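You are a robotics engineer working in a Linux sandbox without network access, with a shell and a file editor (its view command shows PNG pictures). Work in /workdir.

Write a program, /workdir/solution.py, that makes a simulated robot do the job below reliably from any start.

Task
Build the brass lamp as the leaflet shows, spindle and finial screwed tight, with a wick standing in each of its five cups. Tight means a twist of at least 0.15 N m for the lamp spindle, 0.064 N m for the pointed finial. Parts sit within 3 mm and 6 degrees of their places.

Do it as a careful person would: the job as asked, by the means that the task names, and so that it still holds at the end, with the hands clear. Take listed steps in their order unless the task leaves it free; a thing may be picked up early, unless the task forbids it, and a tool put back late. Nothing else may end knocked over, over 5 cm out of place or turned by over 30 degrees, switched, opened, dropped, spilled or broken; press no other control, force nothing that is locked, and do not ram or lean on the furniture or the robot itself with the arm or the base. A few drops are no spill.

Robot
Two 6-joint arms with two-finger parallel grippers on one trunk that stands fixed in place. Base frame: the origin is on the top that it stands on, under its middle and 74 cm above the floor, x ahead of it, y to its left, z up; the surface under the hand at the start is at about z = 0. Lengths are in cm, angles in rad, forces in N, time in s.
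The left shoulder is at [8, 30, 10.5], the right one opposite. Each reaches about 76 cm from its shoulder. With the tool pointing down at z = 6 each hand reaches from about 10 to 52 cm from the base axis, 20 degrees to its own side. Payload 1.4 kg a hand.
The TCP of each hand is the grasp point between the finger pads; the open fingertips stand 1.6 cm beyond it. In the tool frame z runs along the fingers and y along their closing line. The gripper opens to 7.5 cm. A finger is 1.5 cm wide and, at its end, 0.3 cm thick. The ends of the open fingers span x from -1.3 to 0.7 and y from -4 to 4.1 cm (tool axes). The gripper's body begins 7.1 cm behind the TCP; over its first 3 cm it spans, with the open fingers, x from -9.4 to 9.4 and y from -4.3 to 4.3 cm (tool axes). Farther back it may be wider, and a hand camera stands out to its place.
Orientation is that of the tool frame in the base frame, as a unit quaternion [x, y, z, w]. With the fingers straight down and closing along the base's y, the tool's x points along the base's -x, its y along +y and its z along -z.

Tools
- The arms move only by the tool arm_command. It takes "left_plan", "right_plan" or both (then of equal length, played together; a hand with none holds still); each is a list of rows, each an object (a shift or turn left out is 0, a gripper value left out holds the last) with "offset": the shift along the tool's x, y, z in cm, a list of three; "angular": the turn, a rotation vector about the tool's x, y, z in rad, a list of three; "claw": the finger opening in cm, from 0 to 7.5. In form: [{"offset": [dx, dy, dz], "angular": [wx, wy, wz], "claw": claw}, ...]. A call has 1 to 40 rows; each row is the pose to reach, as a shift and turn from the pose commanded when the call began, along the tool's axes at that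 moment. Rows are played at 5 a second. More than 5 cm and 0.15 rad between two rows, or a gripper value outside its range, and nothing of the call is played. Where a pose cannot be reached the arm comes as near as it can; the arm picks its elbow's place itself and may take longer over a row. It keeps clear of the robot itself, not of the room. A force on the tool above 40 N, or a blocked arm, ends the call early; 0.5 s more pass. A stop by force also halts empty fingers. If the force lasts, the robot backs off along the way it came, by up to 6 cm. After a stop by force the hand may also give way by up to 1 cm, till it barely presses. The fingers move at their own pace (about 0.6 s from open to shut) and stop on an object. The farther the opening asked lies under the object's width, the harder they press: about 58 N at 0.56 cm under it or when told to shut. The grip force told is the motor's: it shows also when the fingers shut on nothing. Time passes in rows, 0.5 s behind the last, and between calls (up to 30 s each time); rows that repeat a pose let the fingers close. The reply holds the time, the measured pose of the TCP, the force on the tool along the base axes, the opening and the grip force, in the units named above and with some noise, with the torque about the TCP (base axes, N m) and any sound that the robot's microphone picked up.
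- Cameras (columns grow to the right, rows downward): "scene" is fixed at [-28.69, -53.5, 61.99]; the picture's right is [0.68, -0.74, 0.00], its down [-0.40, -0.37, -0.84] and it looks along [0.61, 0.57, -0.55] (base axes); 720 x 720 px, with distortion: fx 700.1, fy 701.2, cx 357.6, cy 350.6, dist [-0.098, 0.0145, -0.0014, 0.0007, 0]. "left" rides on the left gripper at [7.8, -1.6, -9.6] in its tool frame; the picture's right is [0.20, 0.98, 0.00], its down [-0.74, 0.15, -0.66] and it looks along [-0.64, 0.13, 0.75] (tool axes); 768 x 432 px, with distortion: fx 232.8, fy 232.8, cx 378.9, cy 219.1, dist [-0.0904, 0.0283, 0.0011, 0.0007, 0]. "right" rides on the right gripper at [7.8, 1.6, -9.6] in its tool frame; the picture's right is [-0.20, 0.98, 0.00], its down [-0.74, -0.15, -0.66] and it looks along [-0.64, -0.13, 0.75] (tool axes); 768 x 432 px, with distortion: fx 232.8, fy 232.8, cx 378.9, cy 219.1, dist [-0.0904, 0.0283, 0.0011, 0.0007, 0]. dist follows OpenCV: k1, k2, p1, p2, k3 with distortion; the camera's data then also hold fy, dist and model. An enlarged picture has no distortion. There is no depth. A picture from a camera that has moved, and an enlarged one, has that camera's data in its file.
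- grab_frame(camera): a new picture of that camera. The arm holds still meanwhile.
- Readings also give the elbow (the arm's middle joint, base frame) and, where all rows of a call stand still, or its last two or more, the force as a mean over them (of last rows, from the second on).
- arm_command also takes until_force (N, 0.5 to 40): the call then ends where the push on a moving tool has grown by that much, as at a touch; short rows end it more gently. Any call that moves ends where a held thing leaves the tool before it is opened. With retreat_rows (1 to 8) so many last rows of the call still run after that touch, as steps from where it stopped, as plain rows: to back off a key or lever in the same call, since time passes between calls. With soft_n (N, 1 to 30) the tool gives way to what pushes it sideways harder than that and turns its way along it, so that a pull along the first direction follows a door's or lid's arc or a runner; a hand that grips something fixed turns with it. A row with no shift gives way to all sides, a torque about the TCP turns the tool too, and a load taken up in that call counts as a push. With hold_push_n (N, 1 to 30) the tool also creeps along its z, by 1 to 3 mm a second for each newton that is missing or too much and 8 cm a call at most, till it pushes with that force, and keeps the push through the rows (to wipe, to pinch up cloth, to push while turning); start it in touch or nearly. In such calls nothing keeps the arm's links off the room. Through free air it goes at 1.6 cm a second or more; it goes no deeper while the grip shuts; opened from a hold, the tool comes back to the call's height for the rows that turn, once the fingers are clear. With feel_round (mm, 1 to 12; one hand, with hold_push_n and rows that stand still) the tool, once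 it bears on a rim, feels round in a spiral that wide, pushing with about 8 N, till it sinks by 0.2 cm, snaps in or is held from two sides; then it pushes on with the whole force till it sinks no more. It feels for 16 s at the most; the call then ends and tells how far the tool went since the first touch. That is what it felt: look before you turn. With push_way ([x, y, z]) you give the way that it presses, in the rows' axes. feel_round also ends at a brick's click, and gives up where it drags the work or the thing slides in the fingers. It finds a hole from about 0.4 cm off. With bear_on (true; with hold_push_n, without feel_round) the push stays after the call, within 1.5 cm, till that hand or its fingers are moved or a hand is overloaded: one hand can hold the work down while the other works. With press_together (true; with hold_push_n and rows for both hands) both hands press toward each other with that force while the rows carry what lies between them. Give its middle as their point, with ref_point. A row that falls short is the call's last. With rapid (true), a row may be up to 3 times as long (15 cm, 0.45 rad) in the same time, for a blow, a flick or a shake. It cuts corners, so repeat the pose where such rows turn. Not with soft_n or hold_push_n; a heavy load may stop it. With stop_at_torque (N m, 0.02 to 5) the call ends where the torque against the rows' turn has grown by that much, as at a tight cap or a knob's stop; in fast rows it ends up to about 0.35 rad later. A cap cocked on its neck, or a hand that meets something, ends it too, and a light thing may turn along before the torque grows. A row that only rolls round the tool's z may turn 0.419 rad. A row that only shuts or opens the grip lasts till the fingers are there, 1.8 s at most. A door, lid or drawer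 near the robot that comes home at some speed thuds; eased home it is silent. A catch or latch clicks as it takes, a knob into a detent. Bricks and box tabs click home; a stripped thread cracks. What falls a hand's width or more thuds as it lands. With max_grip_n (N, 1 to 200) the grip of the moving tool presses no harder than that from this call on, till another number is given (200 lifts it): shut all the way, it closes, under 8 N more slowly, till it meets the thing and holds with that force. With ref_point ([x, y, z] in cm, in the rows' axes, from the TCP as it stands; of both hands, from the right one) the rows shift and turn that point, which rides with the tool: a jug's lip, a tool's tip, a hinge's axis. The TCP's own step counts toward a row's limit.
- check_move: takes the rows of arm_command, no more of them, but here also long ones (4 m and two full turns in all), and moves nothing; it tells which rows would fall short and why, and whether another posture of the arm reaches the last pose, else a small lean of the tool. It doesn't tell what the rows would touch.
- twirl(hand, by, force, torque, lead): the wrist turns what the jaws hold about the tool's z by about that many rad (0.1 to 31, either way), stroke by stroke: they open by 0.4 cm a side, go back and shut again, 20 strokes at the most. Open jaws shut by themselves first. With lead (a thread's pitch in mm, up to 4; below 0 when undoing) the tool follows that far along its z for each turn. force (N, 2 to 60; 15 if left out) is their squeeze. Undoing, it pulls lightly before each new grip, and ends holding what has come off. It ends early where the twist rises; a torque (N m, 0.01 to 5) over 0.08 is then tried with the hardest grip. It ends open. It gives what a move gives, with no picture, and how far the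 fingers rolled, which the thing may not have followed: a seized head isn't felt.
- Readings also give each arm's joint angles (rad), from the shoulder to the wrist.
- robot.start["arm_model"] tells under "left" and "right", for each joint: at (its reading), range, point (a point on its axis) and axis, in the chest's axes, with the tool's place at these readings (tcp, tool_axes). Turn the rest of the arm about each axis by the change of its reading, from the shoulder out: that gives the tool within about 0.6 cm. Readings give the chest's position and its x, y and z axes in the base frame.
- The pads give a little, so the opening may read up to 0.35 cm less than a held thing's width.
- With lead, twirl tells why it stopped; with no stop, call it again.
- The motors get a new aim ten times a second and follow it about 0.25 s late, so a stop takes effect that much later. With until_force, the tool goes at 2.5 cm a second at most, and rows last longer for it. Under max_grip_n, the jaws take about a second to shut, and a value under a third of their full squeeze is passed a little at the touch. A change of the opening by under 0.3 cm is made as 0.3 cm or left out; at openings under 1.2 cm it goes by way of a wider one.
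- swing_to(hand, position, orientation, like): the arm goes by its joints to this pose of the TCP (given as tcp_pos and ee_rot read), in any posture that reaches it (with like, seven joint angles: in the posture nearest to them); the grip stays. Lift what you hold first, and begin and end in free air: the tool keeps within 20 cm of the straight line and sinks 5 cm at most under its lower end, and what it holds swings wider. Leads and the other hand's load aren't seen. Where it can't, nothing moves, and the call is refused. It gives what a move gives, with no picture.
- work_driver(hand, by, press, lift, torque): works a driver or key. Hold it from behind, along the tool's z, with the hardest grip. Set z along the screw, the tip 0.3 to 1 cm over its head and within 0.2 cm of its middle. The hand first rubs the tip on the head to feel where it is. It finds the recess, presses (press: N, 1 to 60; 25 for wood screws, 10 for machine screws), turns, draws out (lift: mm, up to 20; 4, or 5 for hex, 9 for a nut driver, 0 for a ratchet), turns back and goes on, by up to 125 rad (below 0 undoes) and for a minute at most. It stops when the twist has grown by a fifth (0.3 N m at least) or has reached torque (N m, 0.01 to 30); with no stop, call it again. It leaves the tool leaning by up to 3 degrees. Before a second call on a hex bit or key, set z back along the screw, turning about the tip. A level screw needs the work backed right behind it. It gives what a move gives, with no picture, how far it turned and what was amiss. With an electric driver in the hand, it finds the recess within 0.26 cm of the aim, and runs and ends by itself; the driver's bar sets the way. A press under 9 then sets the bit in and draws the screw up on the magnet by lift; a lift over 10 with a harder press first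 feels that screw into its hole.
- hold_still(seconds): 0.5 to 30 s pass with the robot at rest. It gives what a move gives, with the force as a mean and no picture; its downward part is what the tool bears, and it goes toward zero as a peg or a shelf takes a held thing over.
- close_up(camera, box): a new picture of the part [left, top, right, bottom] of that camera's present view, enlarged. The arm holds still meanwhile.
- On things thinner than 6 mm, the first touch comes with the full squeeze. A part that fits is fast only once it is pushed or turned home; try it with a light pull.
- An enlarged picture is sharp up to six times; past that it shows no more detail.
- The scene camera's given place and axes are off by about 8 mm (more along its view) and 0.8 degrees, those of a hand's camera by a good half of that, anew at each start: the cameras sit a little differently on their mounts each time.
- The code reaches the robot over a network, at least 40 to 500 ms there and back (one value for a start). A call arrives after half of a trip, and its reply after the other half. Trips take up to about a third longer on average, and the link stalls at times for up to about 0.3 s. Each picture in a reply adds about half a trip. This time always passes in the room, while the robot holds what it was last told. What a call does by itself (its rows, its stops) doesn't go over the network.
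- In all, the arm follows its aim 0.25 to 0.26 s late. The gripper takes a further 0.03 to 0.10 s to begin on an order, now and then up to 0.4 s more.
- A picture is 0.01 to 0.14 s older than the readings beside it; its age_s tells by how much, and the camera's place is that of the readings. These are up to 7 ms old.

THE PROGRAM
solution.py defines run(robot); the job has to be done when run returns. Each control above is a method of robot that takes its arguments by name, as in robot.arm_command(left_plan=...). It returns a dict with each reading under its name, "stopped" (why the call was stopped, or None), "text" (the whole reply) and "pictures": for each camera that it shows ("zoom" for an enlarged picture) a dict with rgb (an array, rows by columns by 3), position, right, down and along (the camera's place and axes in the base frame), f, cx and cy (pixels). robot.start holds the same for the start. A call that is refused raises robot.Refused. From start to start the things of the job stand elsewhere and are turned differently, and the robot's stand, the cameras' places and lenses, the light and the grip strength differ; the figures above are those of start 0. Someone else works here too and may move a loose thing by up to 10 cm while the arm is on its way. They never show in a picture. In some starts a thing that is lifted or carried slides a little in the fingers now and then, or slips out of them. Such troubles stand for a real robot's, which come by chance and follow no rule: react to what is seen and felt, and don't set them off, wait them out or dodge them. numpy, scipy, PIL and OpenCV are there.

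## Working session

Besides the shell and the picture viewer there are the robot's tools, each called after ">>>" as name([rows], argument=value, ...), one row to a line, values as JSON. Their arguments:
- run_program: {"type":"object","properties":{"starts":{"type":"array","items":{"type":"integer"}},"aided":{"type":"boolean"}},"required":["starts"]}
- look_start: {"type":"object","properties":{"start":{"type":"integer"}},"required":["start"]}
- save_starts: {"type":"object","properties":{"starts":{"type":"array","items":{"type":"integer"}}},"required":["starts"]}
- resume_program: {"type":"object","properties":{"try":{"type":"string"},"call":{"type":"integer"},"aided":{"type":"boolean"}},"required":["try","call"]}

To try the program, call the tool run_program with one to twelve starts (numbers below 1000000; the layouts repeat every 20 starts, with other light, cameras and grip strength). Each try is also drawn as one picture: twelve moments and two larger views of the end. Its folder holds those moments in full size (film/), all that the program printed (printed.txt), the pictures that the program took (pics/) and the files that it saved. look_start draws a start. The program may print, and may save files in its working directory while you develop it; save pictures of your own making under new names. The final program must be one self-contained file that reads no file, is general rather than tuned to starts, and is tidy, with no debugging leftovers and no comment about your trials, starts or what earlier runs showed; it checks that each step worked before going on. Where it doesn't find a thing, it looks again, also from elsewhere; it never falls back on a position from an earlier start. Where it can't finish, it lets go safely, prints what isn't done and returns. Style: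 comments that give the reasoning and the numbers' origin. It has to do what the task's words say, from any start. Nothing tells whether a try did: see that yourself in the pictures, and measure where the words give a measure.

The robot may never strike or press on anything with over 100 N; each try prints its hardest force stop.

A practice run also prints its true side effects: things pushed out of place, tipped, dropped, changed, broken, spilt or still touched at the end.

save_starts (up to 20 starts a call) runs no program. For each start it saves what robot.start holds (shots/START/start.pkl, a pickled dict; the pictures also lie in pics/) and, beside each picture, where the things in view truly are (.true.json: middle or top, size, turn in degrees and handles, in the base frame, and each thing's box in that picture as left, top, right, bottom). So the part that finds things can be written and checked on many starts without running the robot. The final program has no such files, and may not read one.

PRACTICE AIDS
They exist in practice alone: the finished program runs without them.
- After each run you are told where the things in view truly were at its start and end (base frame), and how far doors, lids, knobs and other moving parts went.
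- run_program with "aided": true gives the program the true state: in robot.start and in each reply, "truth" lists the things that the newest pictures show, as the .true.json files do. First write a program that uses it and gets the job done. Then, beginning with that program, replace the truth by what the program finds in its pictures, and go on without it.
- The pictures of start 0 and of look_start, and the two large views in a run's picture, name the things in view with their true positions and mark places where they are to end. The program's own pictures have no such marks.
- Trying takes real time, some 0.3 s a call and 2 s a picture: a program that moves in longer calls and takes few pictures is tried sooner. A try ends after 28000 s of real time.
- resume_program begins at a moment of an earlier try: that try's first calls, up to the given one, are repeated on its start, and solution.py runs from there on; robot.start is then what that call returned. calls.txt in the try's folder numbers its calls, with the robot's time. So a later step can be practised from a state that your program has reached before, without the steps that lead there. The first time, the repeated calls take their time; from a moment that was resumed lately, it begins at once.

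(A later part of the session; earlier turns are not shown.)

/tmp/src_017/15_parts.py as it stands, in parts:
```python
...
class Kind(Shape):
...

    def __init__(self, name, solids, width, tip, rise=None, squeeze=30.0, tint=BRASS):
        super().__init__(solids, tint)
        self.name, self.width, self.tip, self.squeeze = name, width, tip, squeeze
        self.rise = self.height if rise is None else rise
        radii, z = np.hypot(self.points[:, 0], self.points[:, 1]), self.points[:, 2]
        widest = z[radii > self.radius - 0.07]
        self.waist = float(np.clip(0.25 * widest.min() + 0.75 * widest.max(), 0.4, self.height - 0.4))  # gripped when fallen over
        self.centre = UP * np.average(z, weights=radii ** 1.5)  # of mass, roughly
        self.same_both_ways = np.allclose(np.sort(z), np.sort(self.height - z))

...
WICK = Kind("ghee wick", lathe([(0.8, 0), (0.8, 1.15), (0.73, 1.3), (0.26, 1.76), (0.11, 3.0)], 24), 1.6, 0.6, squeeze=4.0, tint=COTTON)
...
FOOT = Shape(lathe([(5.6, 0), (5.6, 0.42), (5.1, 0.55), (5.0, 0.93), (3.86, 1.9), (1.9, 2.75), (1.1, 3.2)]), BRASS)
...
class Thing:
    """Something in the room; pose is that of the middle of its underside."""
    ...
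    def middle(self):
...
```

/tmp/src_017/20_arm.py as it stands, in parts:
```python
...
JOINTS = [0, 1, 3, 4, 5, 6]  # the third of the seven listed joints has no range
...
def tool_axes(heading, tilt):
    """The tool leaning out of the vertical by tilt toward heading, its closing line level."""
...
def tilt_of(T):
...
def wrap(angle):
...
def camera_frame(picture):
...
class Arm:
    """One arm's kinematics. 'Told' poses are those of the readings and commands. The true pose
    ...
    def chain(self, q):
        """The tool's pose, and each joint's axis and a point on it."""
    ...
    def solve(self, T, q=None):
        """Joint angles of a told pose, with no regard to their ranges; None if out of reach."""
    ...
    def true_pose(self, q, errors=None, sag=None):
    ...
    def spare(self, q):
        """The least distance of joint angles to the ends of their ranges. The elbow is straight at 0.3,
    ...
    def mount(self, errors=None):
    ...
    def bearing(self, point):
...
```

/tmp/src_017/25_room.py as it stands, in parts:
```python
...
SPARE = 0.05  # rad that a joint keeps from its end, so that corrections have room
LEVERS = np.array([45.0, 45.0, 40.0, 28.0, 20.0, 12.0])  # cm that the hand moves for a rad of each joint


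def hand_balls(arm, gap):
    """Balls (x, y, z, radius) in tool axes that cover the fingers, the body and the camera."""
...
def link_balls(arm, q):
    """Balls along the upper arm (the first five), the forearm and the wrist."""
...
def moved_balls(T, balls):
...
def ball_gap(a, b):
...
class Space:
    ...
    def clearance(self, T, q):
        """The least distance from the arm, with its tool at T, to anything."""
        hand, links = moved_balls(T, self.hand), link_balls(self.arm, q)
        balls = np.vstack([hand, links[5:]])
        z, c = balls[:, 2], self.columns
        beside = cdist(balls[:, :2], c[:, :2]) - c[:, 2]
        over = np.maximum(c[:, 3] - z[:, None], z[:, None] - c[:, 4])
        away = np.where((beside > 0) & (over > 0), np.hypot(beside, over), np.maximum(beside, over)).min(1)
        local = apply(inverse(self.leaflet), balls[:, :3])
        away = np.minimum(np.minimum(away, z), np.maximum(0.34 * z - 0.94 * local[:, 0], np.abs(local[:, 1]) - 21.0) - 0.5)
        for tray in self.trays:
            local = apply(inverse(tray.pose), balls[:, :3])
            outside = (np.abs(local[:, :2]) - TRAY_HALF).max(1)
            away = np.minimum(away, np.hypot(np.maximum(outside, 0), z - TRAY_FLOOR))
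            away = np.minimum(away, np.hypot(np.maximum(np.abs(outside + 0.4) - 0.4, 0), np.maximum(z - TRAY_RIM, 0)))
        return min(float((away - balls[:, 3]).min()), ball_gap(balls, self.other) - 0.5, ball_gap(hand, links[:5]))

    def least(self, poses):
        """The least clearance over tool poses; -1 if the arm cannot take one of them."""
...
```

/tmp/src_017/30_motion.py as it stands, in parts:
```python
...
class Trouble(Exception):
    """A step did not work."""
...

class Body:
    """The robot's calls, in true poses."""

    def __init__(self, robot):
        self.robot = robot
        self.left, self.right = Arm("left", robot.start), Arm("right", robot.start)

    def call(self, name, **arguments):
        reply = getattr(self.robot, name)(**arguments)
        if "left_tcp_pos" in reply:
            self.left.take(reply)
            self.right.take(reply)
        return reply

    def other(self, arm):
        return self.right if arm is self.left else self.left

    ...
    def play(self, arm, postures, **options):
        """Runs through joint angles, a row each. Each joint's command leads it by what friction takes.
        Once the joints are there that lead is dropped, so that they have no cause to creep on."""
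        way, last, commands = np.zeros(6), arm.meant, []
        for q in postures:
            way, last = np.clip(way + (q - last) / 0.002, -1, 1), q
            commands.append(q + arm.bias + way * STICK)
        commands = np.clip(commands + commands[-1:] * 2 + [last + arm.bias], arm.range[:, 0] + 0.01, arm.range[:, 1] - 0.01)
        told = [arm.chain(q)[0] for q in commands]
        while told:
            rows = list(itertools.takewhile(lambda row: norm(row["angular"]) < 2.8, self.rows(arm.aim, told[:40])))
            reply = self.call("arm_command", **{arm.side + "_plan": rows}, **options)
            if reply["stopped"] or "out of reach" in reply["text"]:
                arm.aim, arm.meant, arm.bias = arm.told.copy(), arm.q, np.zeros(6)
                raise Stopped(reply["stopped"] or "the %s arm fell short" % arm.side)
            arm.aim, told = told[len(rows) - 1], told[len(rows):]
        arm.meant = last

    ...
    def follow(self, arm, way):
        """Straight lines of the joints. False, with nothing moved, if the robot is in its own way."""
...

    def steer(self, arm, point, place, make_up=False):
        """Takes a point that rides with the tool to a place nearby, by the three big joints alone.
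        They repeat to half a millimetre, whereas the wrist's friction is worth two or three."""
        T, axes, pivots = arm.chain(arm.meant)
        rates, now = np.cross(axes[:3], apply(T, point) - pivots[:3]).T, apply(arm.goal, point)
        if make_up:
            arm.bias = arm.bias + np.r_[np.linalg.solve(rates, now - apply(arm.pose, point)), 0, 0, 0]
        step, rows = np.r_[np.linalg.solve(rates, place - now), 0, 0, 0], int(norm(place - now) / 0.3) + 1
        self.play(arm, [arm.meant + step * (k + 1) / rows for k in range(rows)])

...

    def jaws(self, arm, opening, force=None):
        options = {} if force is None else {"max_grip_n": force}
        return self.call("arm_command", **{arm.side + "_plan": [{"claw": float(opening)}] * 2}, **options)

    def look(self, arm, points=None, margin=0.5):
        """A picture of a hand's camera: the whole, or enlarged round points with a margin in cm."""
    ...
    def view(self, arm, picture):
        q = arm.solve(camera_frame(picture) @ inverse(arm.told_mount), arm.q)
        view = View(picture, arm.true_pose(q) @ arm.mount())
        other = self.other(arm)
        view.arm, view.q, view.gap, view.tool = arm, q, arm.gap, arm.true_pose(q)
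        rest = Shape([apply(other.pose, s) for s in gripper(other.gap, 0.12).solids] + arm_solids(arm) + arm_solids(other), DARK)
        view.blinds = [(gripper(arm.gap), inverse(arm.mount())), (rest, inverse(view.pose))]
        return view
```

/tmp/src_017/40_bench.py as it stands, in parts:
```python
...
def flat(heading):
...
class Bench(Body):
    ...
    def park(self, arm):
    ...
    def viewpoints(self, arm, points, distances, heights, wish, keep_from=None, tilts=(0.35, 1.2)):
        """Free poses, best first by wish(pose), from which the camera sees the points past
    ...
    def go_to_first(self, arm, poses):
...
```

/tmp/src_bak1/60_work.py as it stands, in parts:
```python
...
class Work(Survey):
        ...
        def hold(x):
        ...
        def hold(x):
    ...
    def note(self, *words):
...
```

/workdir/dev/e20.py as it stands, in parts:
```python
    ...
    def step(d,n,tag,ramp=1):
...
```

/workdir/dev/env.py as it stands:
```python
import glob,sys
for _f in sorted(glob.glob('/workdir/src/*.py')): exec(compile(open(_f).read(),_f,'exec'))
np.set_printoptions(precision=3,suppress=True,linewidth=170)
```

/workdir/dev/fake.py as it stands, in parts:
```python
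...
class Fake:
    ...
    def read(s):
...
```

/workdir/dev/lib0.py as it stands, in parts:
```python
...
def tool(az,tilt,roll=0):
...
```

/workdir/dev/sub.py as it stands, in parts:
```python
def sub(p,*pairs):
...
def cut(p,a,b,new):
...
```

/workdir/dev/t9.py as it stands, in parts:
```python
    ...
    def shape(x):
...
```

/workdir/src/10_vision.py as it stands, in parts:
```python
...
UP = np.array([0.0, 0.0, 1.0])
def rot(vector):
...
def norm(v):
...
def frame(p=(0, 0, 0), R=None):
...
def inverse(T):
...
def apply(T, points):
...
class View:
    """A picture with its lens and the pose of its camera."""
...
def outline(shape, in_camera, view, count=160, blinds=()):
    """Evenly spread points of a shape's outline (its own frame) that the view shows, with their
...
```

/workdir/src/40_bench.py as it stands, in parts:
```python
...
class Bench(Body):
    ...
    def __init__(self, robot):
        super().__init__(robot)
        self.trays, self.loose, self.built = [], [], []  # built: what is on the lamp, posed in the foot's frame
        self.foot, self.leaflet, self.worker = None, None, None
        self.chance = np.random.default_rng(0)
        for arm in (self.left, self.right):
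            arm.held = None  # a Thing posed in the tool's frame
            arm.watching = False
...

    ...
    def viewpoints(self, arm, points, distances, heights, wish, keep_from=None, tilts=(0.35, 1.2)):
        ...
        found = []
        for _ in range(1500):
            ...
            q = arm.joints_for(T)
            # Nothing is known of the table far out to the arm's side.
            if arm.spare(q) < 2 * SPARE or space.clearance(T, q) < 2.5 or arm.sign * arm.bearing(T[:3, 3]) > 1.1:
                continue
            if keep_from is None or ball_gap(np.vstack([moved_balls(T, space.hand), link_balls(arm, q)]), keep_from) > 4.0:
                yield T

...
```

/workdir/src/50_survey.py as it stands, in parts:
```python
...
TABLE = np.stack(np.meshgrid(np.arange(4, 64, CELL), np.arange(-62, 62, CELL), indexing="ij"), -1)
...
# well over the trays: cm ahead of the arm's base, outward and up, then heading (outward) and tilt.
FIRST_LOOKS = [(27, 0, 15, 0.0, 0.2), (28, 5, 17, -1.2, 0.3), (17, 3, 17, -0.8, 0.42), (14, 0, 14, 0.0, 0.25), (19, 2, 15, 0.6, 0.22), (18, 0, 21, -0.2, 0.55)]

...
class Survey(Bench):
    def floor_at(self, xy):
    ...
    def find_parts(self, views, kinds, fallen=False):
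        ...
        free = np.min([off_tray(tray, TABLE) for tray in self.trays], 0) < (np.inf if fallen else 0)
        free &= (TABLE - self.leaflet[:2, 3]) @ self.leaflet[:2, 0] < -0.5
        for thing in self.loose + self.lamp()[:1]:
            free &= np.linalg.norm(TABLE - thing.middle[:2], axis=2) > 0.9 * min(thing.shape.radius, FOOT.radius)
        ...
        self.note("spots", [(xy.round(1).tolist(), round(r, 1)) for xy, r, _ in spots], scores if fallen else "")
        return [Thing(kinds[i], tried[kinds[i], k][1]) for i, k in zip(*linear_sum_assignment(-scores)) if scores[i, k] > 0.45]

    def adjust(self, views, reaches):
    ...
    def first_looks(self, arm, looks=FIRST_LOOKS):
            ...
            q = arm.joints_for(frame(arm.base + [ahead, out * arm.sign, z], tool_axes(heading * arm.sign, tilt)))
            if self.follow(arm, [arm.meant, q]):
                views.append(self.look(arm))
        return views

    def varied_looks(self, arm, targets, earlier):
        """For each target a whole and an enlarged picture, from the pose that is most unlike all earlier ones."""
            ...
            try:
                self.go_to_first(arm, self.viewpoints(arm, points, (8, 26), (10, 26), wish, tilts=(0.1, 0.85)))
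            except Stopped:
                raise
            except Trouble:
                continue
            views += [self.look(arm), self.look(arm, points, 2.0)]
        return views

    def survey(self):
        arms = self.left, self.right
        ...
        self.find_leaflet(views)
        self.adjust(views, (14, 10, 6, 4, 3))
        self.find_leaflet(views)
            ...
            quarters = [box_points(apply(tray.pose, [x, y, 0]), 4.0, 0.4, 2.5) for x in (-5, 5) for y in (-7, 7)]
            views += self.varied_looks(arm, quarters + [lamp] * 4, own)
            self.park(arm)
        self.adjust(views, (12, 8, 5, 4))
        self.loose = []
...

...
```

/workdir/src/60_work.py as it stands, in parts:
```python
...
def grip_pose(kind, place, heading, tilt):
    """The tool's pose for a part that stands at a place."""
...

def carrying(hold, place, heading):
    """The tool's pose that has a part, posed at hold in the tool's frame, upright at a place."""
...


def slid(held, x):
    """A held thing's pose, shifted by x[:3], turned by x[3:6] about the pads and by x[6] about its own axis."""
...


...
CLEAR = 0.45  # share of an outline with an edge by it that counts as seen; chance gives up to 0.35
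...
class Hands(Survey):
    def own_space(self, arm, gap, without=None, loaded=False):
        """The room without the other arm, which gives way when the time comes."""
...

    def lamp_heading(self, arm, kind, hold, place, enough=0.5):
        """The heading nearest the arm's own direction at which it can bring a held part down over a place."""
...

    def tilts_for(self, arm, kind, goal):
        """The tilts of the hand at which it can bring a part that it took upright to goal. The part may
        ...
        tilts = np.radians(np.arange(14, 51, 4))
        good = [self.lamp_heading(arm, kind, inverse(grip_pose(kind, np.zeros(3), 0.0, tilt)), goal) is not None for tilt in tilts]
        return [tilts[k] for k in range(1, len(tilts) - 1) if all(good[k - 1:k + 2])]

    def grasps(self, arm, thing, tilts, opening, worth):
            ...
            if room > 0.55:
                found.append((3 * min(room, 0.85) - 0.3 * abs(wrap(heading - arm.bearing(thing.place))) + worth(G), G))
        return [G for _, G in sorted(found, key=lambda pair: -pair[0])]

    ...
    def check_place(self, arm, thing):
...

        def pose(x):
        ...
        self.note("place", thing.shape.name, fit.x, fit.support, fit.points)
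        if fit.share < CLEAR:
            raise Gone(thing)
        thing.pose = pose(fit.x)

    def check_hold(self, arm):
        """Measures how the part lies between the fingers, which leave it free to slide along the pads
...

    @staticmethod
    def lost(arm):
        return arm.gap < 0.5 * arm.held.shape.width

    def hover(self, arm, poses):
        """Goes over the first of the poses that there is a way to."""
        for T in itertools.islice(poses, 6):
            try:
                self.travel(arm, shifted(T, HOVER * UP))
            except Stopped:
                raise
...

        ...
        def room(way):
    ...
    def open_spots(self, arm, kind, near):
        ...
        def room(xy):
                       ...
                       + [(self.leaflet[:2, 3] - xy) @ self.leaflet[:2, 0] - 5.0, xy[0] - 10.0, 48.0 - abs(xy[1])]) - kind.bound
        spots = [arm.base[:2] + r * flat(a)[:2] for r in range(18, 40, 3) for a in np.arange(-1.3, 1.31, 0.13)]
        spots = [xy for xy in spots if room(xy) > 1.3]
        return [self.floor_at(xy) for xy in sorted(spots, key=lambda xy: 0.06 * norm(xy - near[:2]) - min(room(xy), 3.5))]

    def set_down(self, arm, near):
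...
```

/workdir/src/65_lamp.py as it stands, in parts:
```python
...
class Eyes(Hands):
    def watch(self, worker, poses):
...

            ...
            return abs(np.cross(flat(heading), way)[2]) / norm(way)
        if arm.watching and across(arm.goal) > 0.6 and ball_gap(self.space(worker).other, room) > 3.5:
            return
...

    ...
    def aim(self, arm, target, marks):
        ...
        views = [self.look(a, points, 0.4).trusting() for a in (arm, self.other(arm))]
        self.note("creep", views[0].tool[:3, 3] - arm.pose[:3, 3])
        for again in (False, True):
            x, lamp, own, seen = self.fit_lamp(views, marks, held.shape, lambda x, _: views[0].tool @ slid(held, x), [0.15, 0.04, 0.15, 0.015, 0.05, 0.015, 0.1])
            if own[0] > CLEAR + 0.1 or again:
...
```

```bash
cd /workdir; cat > /tmp/a1.py <<'EOF'
exec(open('/workdir/dev/env.py').read())
import pickle,collections
s=pickle.load(open('/workdir/shots/0/start.pkl','rb')); A={h:Arm(h,s) for h in('left','right')}
S=pickle.load(open('/workdir/runs/019_start0/scan.pkl','rb'))
print(collections.Counter(r and r[1] for _,_,r in S))
def feats(a,q):
    T,ax,p=a.chain(q); hand=moved_balls(T,hand_balls(a,7.5)); L=link_balls(a,q)
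    def col(b,c):
        beside=np.linalg.norm(b[:,:2]-c[:2],axis=1)-c[2]; over=b[:,2]-c[4]
        return (np.where((beside>0)&(over>0),np.hypot(beside,over),np.maximum(beside,over))-b[:,3]).min()
    base=np.array([*a.base[:2],4.5,0,13])
    return [col(hand,base),col(L[9:],base),ball_gap(hand,L[:5]),ball_gap(L[9:],L[:4]),col(np.vstack([hand,L[5:]]),np.array([0,0,6,0,20.])),q[2]]
B=[];G=[]
for h,Q,r in S:
    if r and 'body' in r[1] or r and 'itself' in r[1]:
        k=r[0]-1; B.append(feats(A[h],Q[k])+[k,r[2]]+list(Q[k]))
        if k>2: G.append(feats(A[h],Q[k-2]))
    elif not r: G.append(feats(A[h],Q[-1]))
B=np.array(B);G=np.array(G); np.set_printoptions(precision=1)
m=B[:,:3].min(1); m=np.minimum(m,B[:,4])
print(len(B),np.percentile(m,[0,10,50,90,97,100])); print(B[np.argsort(-m)][:25])
print('good',np.percentile(np.minimum(G[:,:3].min(1),G[:,4]),[0,10,50,90]))
EOF
python3 /tmp/a1.py
```

```text
Counter({"the arm would meet the robot's body": 373, None: 327})
373 [-5.5 -0.9 -0.1  0.5  1.2  3.3]
[[ 4.2  9.   3.3  7.4  8.3  2.7 28.   0.5  1.4 -0.9  2.7  0.8  2.3  0.9]
 [ 3.4 13.8  2.7 12.7  5.2  2.4 31.   0.7  1.2 -0.5  2.4  1.2  1.5  0.4]
 [ 3.4  9.1  2.4  7.7  7.7  2.7 39.   0.4  2.5 -0.8  2.7  0.8  2.   0.8]
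 [ 2.9  8.4  2.2  7.7 13.5  2.7 35.   0.6  0.8 -0.9  2.7  0.9  2.3  1. ]
 [ 3.5 11.6  2.2 10.2  2.3  2.6 36.   0.5  1.7 -0.5  2.6  0.9  2.1  1.4]
 [ 2.3 14.8  2.1 12.7  5.3  2.4 36.   0.6  1.3 -0.3  2.4  1.1  1.6 -0.6]
 [ 3.4 12.5  2.  11.   3.7  2.5 36.   0.3  1.4 -0.5  2.5  1.   1.8  1.1]
 [ 2.2  7.5  1.9  7.  12.2  2.7 36.   0.3  1.2 -1.   2.7  1.   2.3  1. ]
 [ 3.1 12.7  1.8 11.1  8.4  2.5 36.   0.6  1.1 -0.3  2.5  1.   1.6 -0.8]
 [ 2.5 12.4  1.7 11.9 13.5  2.5 34.   0.3 -0.8 -0.7  2.5  1.2  1.6  0.5]
 [ 2.3 12.1  1.6 11.3  6.4  2.5 37.   0.5  1.2 -0.7  2.5  1.   1.2 -0.9]
 [ 1.2 12.   1.4 10.9  2.7  2.5 35.   0.5  1.4 -0.5  2.5  1.   1.6  0.4]
 [ 4.7 14.9  3.7 13.2  1.1  2.4 35.   1.1  1.7 -0.5  2.4  1.2  1.6  0.5]
 [ 2.2 13.5  2.3 11.5  1.1  2.5 26.   0.4  1.6 -0.4  2.5  0.9  1.7 -0.6]
 [ 1.  15.2  0.9 12.7 21.3  2.4 33.   0.8  0.3 -0.3  2.4  1.   1.6 -0.4]
 [ 2.6 13.9  1.7 12.5  0.8  2.4 32.   1.   1.7 -0.5  2.4  1.1  1.5 -1. ]
 [ 1.7 10.5  0.8  7.8  3.7  2.7 27.   0.7  2.  -1.   2.7  0.7  1.9  0.4]
 [ 0.8  9.5  0.8  9.  16.6  2.6 31.   1.1  0.  -0.9  2.6  1.   1.7  0.5]
 [ 0.7 13.7  0.8 12.8 15.3  2.4 34.   0.6  0.2 -0.9  2.4  1.2  1.2 -0.8]
 [ 1.6 11.1  0.7 10.6  8.2  2.5 35.   0.7  1.1 -0.7  2.5  1.2  1.6  0.4]
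 [ 2.1 12.1  0.7  9.  20.1  2.6 22.   0.5 -0.1 -1.1  2.6  0.6  1.8  0.2]
 [ 1.8 14.7  0.6 13.4 12.   2.3 35.   0.3  0.7 -0.3  2.3  1.4  1.5  0.4]
 [ 1.8 15.5  0.6 14.  12.5  2.3 34.   0.4  0.5 -0.5  2.3  1.4  1.5  0.6]
 [ 0.8 10.2  0.6  9.7 17.9  2.6 32.   0.4 -0.3 -0.5  2.6  1.1  1.5  0.3]
 [ 1.5 11.3  0.6 10.8 13.8  2.5 34.   0.4  0.6 -0.7  2.5  1.2  1.6  0.5]]
good [-4.9 -0.2  1.1  3.9]
```

```bash
cd /workdir; cat > /tmp/a2.py <<'EOF'
exec(open('/tmp/a1.py').read().split('def feats')[0])
from scipy.optimize import minimize
H={h:hand_balls(a,7.5) for h,a in A.items()}
def geo(h,q):
    a=A[h]; T,ax,p=a.chain(q); return moved_balls(T,H[h]),link_balls(a,q),a,T
B=[];G=[]
for h,Q,r in S:
    if r:
        k=r[0]-1; B.append(geo(h,Q[k])+(r[2],))
        G.append(geo(h,Q[k-1])+(0,))
    else: G.append(geo(h,Q[-1])+(0,))
n=len(H['left'])
groups={'fingers':slice(0,n-78),'body':slice(n-78,n-6),'motor':slice(n-6,n-4),'cam':slice(n-4,n-3),'brk':slice(n-3,n)}
def F(hand,L,a,T,_):
    def col(b,c):
        beside=np.linalg.norm(b[:,:2]-c[:2],axis=1)-c[2]; over=b[:,2]-c[4]
        return (np.where((beside>0)&(over>0),np.hypot(beside,over),np.maximum(beside,over))-b[:,3]).min()
    base=np.array([*a.base[:2],4.5,0,13]); tr=np.array([0,0,6,0,20.])
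    return [[col(hand[s],base),ball_gap(hand[s],L[:5]),col(hand[s],tr)] for s in groups.values()]+[[col(L[9:],base),ball_gap(L[9:],L[:4]),col(L[5:],tr)]]
FB=np.array([F(*b) for b in B]); FG=np.array([F(*g) for g in G]); np.set_printoptions(precision=1)
print(list(groups)+['wrist']); print('lowest among free (1%)\n',np.percentile(FG,1,axis=0).T)
off=np.percentile(FG,0.5,axis=0); m=(FB-off).reshape(len(FB),-1)
print(np.percentile(m.min(1),[10,50,90,97,100])); print(collections.Counter(np.argmin(m,1).tolist()))
for i in np.argsort(-FB.reshape(len(FB),-1).min(1))[:14]:
    hand,L,a,T,s=B[i]; print(FB[i,:,0],FB[i,:,1],'cam',hand[n-4,:3]-a.base,'sh',apply(inverse(T),L[0,:3]),s)
EOF
python3 /tmp/a2.py
```

```text
Counter({"the arm would meet the robot's body": 373, None: 327})
['fingers', 'body', 'motor', 'cam', 'brk', 'wrist']
lowest among free (1%)
 [[ 0.7  0.8  4.  -0.   1.8  8.8]
 [ 0.2  0.2  3.5 -1.   1.3  7.9]
 [-1.2 -1.4  1.4  7.6  7.1  0.4]]
[-0.3  0.3  1.2  1.6  3.3]
Counter({9: 122, 10: 110, 1: 75, 0: 18, 4: 12, 12: 6, 3: 5, 5: 5, 13: 4, 17: 4, 16: 4, 15: 3, 7: 2, 14: 1, 2: 1, 8: 1})
[4.6 4.2 4.8 4.9 6.  9. ] [3.9 3.3 4.3 4.4 4.6 7.4] cam [-3.  11.1  6.6] sh [  5.2  -7.8 -13.4] 0.5
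[ 4.4  4.4  7.7  3.4  5.4 13.8] [ 3.1  3.6  7.1  2.7  5.  12.7] cam [-5.2  6.5 17. ] sh [ 7.8 -6.  -4.5] 0.7
[3.5 3.4 4.7 4.1 5.1 9.1] [2.9 2.4 3.9 3.7 4.  7.7] cam [-10.6   0.9   7.4] sh [  5.2   7.2 -12.2] 0.4
[3.3 2.9 4.  4.3 5.2 8.4] [2.8 2.2 3.5 3.8 3.9 7.7] cam [ 3.1 10.4  6.5] sh [  4.7  -7.2 -12.5] 0.6
[ 3.5  3.5  6.7 10.4 10.5 11.6] [ 2.4  2.2  5.9  9.4  9.  10.2] cam [-10.3 -13.5   7.6] sh [  2.3  12.3 -10.2] 0.5
[ 5.1  5.4  9.2  2.3  4.5 14.8] [ 3.7  4.   8.1  2.1  4.1 12.7] cam [ 7.3  3.8 15.4] sh [ 8.2  8.8 -5.9] 0.6
[ 3.4  3.6  7.4  9.3  9.6 12.5] [ 2.   2.2  6.5  8.3  8.6 11. ] cam [ -8.7 -13.2  11.2] sh [ 4.1 11.7 -8.9] 0.3
[2.8 2.2 2.8 2.4 3.4 7.5] [2.6 1.9 2.4 2.1 2.  7. ] cam [-1.  -8.9  6.8] sh [  4.8   5.3 -12. ] 0.3
[ 3.1  3.4  7.5  3.3  4.3 12.7] [ 1.8  2.   6.3  3.2  3.7 11.1] cam [ 9.8  1.3 13.2] sh [ 5.4 10.1 -8.2] 0.6
[ 2.7  2.7  6.1  2.5  4.2 12.4] [ 1.7  2.3  5.6  2.3  4.2 11.9] cam [ 6.6 -3.4 16.5] sh [ 6.4  4.7 -4.3] 0.3
[ 2.6  2.7  6.5  2.3  3.1 12.1] [ 1.6  1.8  6.   1.9  2.6 11.3] cam [ 8.4 -3.1 12.3] sh [ 6.  -8.8 -7.7] 0.5
[ 4.8  4.7  6.6  1.2  3.4 12. ] [ 3.5  3.4  5.7  1.4  3.  10.9] cam [-6.1 -4.9 13.2] sh [ 8.   5.2 -7.9] 0.5
[ 4.7  4.9  8.8  4.8  6.8 14.9] [ 3.7  4.3  8.2  4.4  6.5 13.2] cam [-8.8 -4.3 17.3] sh [ 8.3  7.1 -4. ] 1.1
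[ 4.8  5.   8.4  2.2  4.  13.5] [ 3.4  3.5  7.4  2.3  3.5 11.5] cam [ 6.7 -5.6 14.1] sh [ 7.3 -9.9 -8.6] 0.4
```

```bash
cd /workdir; cat >> /tmp/a2.py <<'EOF'
print('---')
def seg(p,a,b):
    w=np.clip((p-a)@(b-a)/((b-a)@(b-a)),0,1); return norm(p-a-w*(b-a))
import glob
U=[]
for f in glob.glob('/workdir/runs/017*/log.pkl'):
    for l in pickle.load(open(f,'rb')):
        if l[0]=='arm_command' and 'max_grip_n' in l[1] and l[1]['max_grip_n']<100:
            h='left' if 'left_plan' in l[1] else 'right'; U.append(geo(h,np.array(l[2][h+'_joint angles'])[JOINTS])+(0,))
old=FB.reshape(len(FB),-1).min(1)
for c in([0,0,-9],[2,0,-9],[3,0,-8],[4,0,-9]):
    d=lambda X:np.array([seg(apply(x[3],c),x[1][0,:3],x[1][4,:3]) for x in X])
    print(c,'hit, missed by model',np.percentile(d(B)[old>0.3],[50,90,100]),'free',np.percentile(d(G),[1,10,50]),'used',np.percentile(d(U),[0,1,5]))
print('used: old clearance',np.percentile([np.min(F(*u)) for u in U],[0,1,5]))
for q in([0.73,-0.71,2.74,0.46,2.0,0.54],[-0.15,-0.7,2.5,0.7,1.6,0],[-0.15,-0.7,2.65,0.5,1.6,0]):
    x=geo('left',np.array(q))+(0,); print(np.min(F(*x)),seg(apply(x[3],[2,0,-9]),x[1][0,:3],x[1][4,:3]))
EOF
python3 /tmp/a2.py | sed -n '/^---/,$p'
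```

```text
---
[0, 0, -9] hit, missed by model [10.8 13.3 14.2] free [ 7.6  9.7 13.2] used [10.4 11.5 18.1]
[2, 0, -9] hit, missed by model [ 9.7 11.9 13.1] free [ 6.3  8.4 11.8] used [ 9.3 10.3 16.9]
[3, 0, -8] hit, missed by model [ 9.3 11.2 12.8] free [ 5.3  7.6 10.8] used [ 9.4 10.4 17. ]
[4, 0, -9] hit, missed by model [ 9.2 11.  13.6] free [ 5.2  7.5 10.3] used [ 8.4  9.3 15.7]
used: old clearance [2.  2.8 6. ]
5.333858146310824 12.636587197848273
0.2849358408608609 12.923271816799184
0.9258453433255998 12.666435420270624
```

```bash
cd /workdir; cat dev/sub.py; grep -h "FOUND" runs/01[5-7]*/notes.txt | cut -c1-90 | awk '{$1="";$2="";print}' | head -30; python3 - <<'EOF'
import re,glob
# scores of finds
for f in sorted(glob.glob('/workdir/runs/017*/notes.txt')):
    t=open(f).read(); o=[]
    for m in re.finditer(r'spots \[[^\n]*?\] (\[\[[^a-zA-Z]*?\]\])\n(?:\d+ \d+s FOUND ([a-z ]+) \[([^\]]*)\])?',t):
        v=max(map(float,re.findall(r'[\d.]+',m[1])))
        if m[2]: o.append('%s %.2f [%s]'%(m[2][:9],v,' '.join(m[3].split()[:2])))
    print(f[-17:-10],o[:9])
EOF
```

```text
def sub(p,*pairs):
    p='/workdir/'+p; s=open(p).read()
    for a,b in zip(pairs[::2],pairs[1::2]):
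        assert a in s,(p,a)
        s=s.replace(a,b)
    open(p,'w').write(s)
def cut(p,a,b,new):
    p='/workdir/'+p; s=open(p).read(); i=s.index(a); j=s.index(b,i) if b else len(s)
    open(p,'w').write(s[:i]+new+s[j:])
  FOUND ghee wick [ 7.25 -57.06 0.93] 86.01
  FOUND ghee wick [ 31.54 -30.14 1.14] 90.53
  FOUND ghee wick [ 31.8 -23.01 1.96] 2.32
  FOUND ghee wick [ 32.01 -23.07 2.01] 1.08
  FOUND ghee wick [ 32.02 -23.11 1.94] 1.41
  FOUND ghee wick [ 31.83 -23.05 1.95] 0.91
  FOUND ghee wick [ 35.1 -29.64 1.08] 92.01
  FOUND fluted ball [31.49 5.9 1.63] 89.04
  FOUND lamp spindle [ 33.01 -30. 2.56] 0.09
  FOUND ghee wick [ 27.85 -23.09 1.9 ] 0.99
  FOUND ghee wick [ 32.73 -29.97 1.95] 1.92
  FOUND ghee wick [ 31.97 -23.18 1.96] 1.38
  FOUND ghee wick [ 31.89 -23.21 1.98] 3.60
  FOUND ghee wick [ 31.69 -23.16 1.92] 1.49
  FOUND ghee wick [ 31.88 -23.17 1.95] 2.23
  FOUND ghee wick [ 31.9 -23.16 1.86] 0.69
  FOUND ghee wick [ 31.89 -23.14 1.96] 1.69
  FOUND wide ring [32.41 32.34 1.09] 0.30
  FOUND lamp spindle [ 32.93 -29.91 2.52] 0.28
  FOUND ghee wick [ 32.81 -29.86 1.96] 1.10
start20 []
start21 ['ghee wick 0.84 [7.25 -57.06]', 'ghee wick 0.85 [31.54 -30.14]', 'ghee wick 0.93 [31.8 -23.01]', 'ghee wick 0.91 [32.01 -23.07]', 'ghee wick 0.92 [32.02 -23.11]', 'ghee wick 0.93 [31.83 -23.05]', 'ghee wick 0.86 [35.1 -29.64]']
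start22 []
start23 ['fluted ba 0.83 [31.49 5.9]']
start24 ['lamp spin 0.83 [33.01 -30.]']
start25 ['ghee wick 0.84 [27.85 -23.09]', 'ghee wick 0.90 [32.73 -29.97]', 'ghee wick 0.95 [31.97 -23.18]', 'ghee wick 0.78 [31.89 -23.21]', 'ghee wick 0.90 [31.69 -23.16]', 'ghee wick 0.98 [31.88 -23.17]', 'ghee wick 0.81 [31.9 -23.16]', 'ghee wick 0.90 [31.89 -23.14]']
start26 []
start27 ['wide ring 0.90 [32.41 32.34]', 'lamp spin 0.99 [32.93 -29.91]', 'ghee wick 0.91 [32.81 -29.86]']
```

```bash
cd /workdir; python3 - <<'EOF'
import sys; sys.path.insert(0,'/workdir/dev')
from sub import sub,cut
# ---- room
sub('src/25_room.py',
"""        return min(float((away - balls[:, 3]).min()), ball_gap(balls, self.other) - 0.5, ball_gap(hand, links[:5]))
""",
"""        own = min(ball_gap(hand, links[:5]), ball_gap(moved_balls(T, GRIPPER_BULK), links[:5]))
        return min(float((away - balls[:, 3]).min()), ball_gap(balls, self.other) - 2.0, own)
""",
"""LEVERS = np.array([45.0, 45.0, 40.0, 28.0, 20.0, 12.0])  # cm that the hand moves for a rad of each joint
""",
"""LEVERS = np.array([45.0, 45.0, 40.0, 28.0, 20.0, 12.0])  # cm that the hand moves for a rad of each joint
# A ball in tool axes that stays off the hand's own upper arm; check_move objects to one 1 cm smaller.
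GRIPPER_BULK = np.array([[2.0, 0.0, -9.0, 10.0]])
""")
# ---- motion
sub('src/30_motion.py',
"""        reply = getattr(self.robot, name)(**arguments)
""",
"""        try:
            reply = getattr(self.robot, name)(**arguments)
        except self.robot.Refused as refusal:
            raise Trouble("the robot refuses %s: %s" % (name, refusal)) from refusal
""",
"""            if reply["stopped"] or "out of reach" in reply["text"]:
""",
"""            short = "out of reach" in reply["text"] and norm(arm.told[:3, 3] - told[len(rows) - 1][:3, 3]) > 2.0
            if reply["stopped"] or short:
""",
"""        q = arm.solve(camera_frame(picture) @ inverse(arm.told_mount), arm.q)
        view = View(picture, arm.true_pose(q) @ arm.mount())
        other = self.other(arm)
        view.arm, view.q, view.gap, view.tool = arm, q, arm.gap, arm.true_pose(q)
""",
"""        view, other = View(picture, arm.pose @ arm.mount()), self.other(arm)
        view.arm, view.q, view.gap, view.tool = arm, arm.q, arm.gap, arm.pose
""")
cut('src/30_motion.py',"    def steer(","    def jaws(",
'''    def steer(self, arm, point, places, make_up=0.0):
        """Takes a point that rides with the tool through places nearby, a row each, by the three big joints
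        alone: they repeat to half a millimetre, whereas the wrist's friction is worth two or three.
        make_up: the share of the present miss that is taken to last, and is added to the commands."""
        T, axes, pivots = arm.chain(arm.meant)
        rates, now = np.cross(axes[:3], apply(T, point) - pivots[:3]).T, apply(arm.goal, point)

        def turns(shift):
            return np.r_[np.linalg.solve(rates, shift), 0, 0, 0]
        arm.bias = arm.bias + make_up * turns(now - apply(arm.pose, point))
        self.play(arm, [arm.meant + turns(place - now) for place in places])

    def trim(self, arm, point, place, within=0.08):
        """Steers a point to a place through free air. Each move lands half a millimetre off by chance,
        so the second miss is trusted less than the first."""
        for make_up in (0.8, 0.5):
            if norm(apply(arm.pose, point) - place) > within:
                self.steer(arm, point, line(apply(arm.goal, point), place), make_up)

''')
sub('src/30_motion.py',"class Body:",'''def line(a, b):
    """Points from a to b, 3 mm apart at most."""
    return list(np.linspace(a, b, int(norm(b - a) / 0.3) + 2)[1:])


class Body:''',
'''    def other(self, arm):''','''    @staticmethod
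    def attempt(step, *arguments):
        """Does a step that the job can go on without. Tells whether it worked."""
        try:
            step(*arguments)
        except Trouble:
            return False
        return True

    def other(self, arm):''')
# ---- bench
sub('src/40_bench.py',
"""        self.chance = np.random.default_rng(0)
""","""        self.chance = np.random.default_rng(0)
        self.whim = 0.0  # rad by which the favoured heading is changed, so that a second go differs from the first
""",
"""            # Nothing is known of the table far out to the arm's side.
            if arm.spare(q) < 2 * SPARE or space.clearance(T, q) < 2.5 or arm.sign * arm.bearing(T[:3, 3]) > 1.1:
""","""            # Nothing is known of the table far out to the arm's side, and the other side is the other arm's.
            if arm.spare(q) < 2 * SPARE or space.clearance(T, q) < 2.5 or arm.sign * arm.bearing(T[:3, 3]) > 1.1 or arm.sign * T[1, 3] < -8:
""")
# ---- survey
sub('src/50_survey.py',
"""            try:
                self.go_to_first(arm, self.viewpoints(arm, points, (8, 26), (10, 26), wish, tilts=(0.1, 0.85)))
            except Stopped:
                raise
            except Trouble:
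                continue
            views += [self.look(arm), self.look(arm, points, 2.0)]
""","""            if self.attempt(self.go_to_first, arm, self.viewpoints(arm, points, (8, 26), (10, 26), wish, tilts=(0.1, 0.85))):
                views += [self.look(arm), self.look(arm, points, 2.0)]
""",
"""            views += self.varied_looks(arm, quarters + [lamp] * 4, own)
            self.park(arm)
""","""            views += self.varied_looks(arm, quarters + [lamp] * 4, own)
            self.attempt(self.park, arm)
""",
"""        free &= (TABLE - self.leaflet[:2, 3]) @ self.leaflet[:2, 0] < -0.5
""","""        free &= ((TABLE - self.leaflet[:2, 3]) @ self.leaflet[:2, 0] < -0.5) & (np.abs(TABLE[..., 1]) < 54)  # the table ends at 57
""",
"""        return [Thing(kinds[i], tried[kinds[i], k][1]) for i, k in zip(*linear_sum_assignment(-scores)) if scores[i, k] > 0.45]
""","""        found = [Thing(kinds[i], tried[kinds[i], k][1]) for i, k in zip(*linear_sum_assignment(-scores)) if scores[i, k] > 0.45]
        return [t for t in found if norm(t.middle[:2] - self.foot[:2, 3]) > FOOT.radius + 0.6]  # the foot's rim can pass for a part
""")
cut('src/50_survey.py',"    def survey(self):","        self.adjust(views, (14",
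'''    def find_furnishings(self):
        """Finds the trays, the foot and the leaflet, with more looks from elsewhere if need be. Gives each hand's views."""
        first = [[], []]
        for again in range(3):
            for own, arm in zip(first, (self.left, self.right)):
                own += self.first_looks(arm, FIRST_LOOKS + again * self.chance.uniform(0, 1, (6, 5)) * [1, 1, 1.5, 0.15, 0.03])
            self.trays = []
            if all(self.attempt(self.find_tray, own) for own in first) \\
                    and all(self.attempt(find, first[0] + first[1]) for find in (self.find_foot, self.find_leaflet)):
                return first
        raise Trouble("the trays, the lamp's foot and the leaflet are not all seen")

    def survey(self):
        arms, first = (self.left, self.right), self.find_furnishings()
        views = first[0] + first[1]
''')
sub('src/50_survey.py',"FIRST_LOOKS = [(27, 0, 15, 0.0, 0.2), (28, 5, 17, -1.2, 0.3), (17, 3, 17, -0.8, 0.42), (14, 0, 14, 0.0, 0.25), (19, 2, 15, 0.6, 0.22), (18, 0, 21, -0.2, 0.55)]",
"""FIRST_LOOKS = np.array([(27, 0, 15, 0.0, 0.2), (28, 5, 17, -1.2, 0.3), (17, 3, 17, -0.8, 0.42),
                        (14, 0, 14, 0.0, 0.25), (19, 2, 15, 0.6, 0.22), (18, 0, 21, -0.2, 0.55)])""",
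"            if self.follow(arm, [arm.meant, q]):\n","            if arm.spare(q) > 0 and self.follow(arm, [arm.meant, q]):\n")
# ---- hands
cut('src/60_work.py',"def carrying(","def slid(",
'''def carrying(hold, place, heading, slant=0.0):
    """The tool's pose that has a part, posed at hold in the tool's frame, at a place: upright, or leaning by slant."""
    axis = hold[:3, 2]
    axes = tool_axes(heading, np.arctan2(-axis[0], -axis[2]))
    axes = rot(np.cross(axes @ axis, UP)) @ axes @ rot([0, -slant, 0])
    return frame(place - axes @ hold[:3, 3], axes)


''')
cut('src/60_work.py',"    def lamp_heading(","    def tilts_for(",
'''    def stance(self, arm, kind, hold, place, enough=0.5, slants=(0.0,)):
        """The heading nearest the arm's own direction, and the first of the slants, at which it can bring
        a held part down over a place; None if there is none."""
        space = self.own_space(arm, kind.width + 1.0)
        for slant, turn in itertools.product(slants, sorted(np.arange(-1.5, 1.51, 0.15), key=lambda turn: abs(turn - self.whim))):
            if space.least([carrying(hold, place + z * UP, arm.bearing(place) + turn, slant) for z in (0.6, 2.0, 4.0)]) > enough:
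                return arm.bearing(place) + turn, slant
        return None

''')
sub('src/60_work.py',"self.lamp_heading(arm, kind, inverse(grip","self.stance(arm, kind, inverse(grip",
"0.3 * abs(wrap(heading - arm.bearing(thing.place)))","0.3 * abs(wrap(heading - arm.bearing(thing.place) - self.whim))",
"""        if fit.share < CLEAR:
            raise Trouble("the %s does not lie in the fingers as it should" % held.shape.name)
""","""        if fit.share < CLEAR:
            if len(outline(held.shape, inverse(arm.mount()) @ held.pose, view)[0]) < 45:
                return 0.0  # the lamp hides it from this camera
            raise Trouble("the %s does not lie in the fingers as it should" % held.shape.name)
""",
"""        spots = [arm.base[:2] + r * flat(a)[:2] for r in range(18, 40, 3) for a in np.arange(-1.3, 1.31, 0.13)]
        spots = [xy for xy in spots if room(xy) > 1.3]
        return [self.floor_at(xy) for xy in sorted(spots, key=lambda xy: 0.06 * norm(xy - near[:2]) - min(room(xy), 3.5))]
""","""        grid = [arm.base[:2] + r * flat(a)[:2] for r in np.arange(20, 42, 1.2) for a in np.arange(-1.3, 1.31, 0.04)]
        spots = []
        for xy in sorted((xy for xy in grid if room(xy) > 0.5), key=lambda xy: 0.06 * norm(xy - near[:2]) - min(room(xy), 3.5)):
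            if all(norm(xy - better) > 3.0 for better in spots):
                spots.append(xy)
        return [self.floor_at(xy) for xy in spots]
""")
sub('src/15_parts.py',"squeeze=30.0","squeeze=50.0")
sub('src/65_lamp.py',"""        self.note("creep", views[0].tool[:3, 3] - arm.pose[:3, 3])
""","","lambda x, _: views[0].tool @ slid(held, x)","lambda x, _: arm.pose @ slid(held, x)",
"ball_gap(self.space(worker).other, room) > 3.5","ball_gap(self.space(worker).other, room) > 4.5")
sub('src/40_bench.py',"keep_from) > 4.0","keep_from) > 5.0")
EOF
python3 - <<'EOF'
exec(open('/workdir/dev/env.py').read())
h=inverse(grip_pose(WICK,np.zeros(3),0,.4)); print(tilt_of(carrying(h,np.zeros(3),.3,.1)))
EOF
grep -h "hold ghee" runs/017_start2[157]/notes.txt | awk '{print $(NF-2),$(NF-1)}' | sort | uniq -c | sort -k3 | awk '{printf "%s %s; ",$2,$3}' | cut -c1-1500
```

```text
0.5
[0.] [0]; [0.77] [102]; [1.] [3]; [0.6] [4]; [1.] [4]; [0.6] [5]; [0.93] [5]; [1.] [5]; [1.] [66]; [0.88] [72]; [0.91] [72]; [0.91] [75]; [0.97] [75]; [0.81] [78]; [0.94] [79]; [0.93] [80]; [0.89] [81]; [0.95] [85]; [0.99] [85]; [0.96] [87]; [0.98] [87]; [0.99] [87]; [1.] [87]; [0.97] [88]; [0.91] [89]; [0.96] [89]; [0.99] [89]; [0.62] [8]; [0.75] [90]; [0.77] [90]; [0.99] [90]; [0.82] [91]; [0.95] [92]; [0.86] [93]; [0.88] [93]; [0.97] [93]; [0.95] [96]; [0.82] [97]; 
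```

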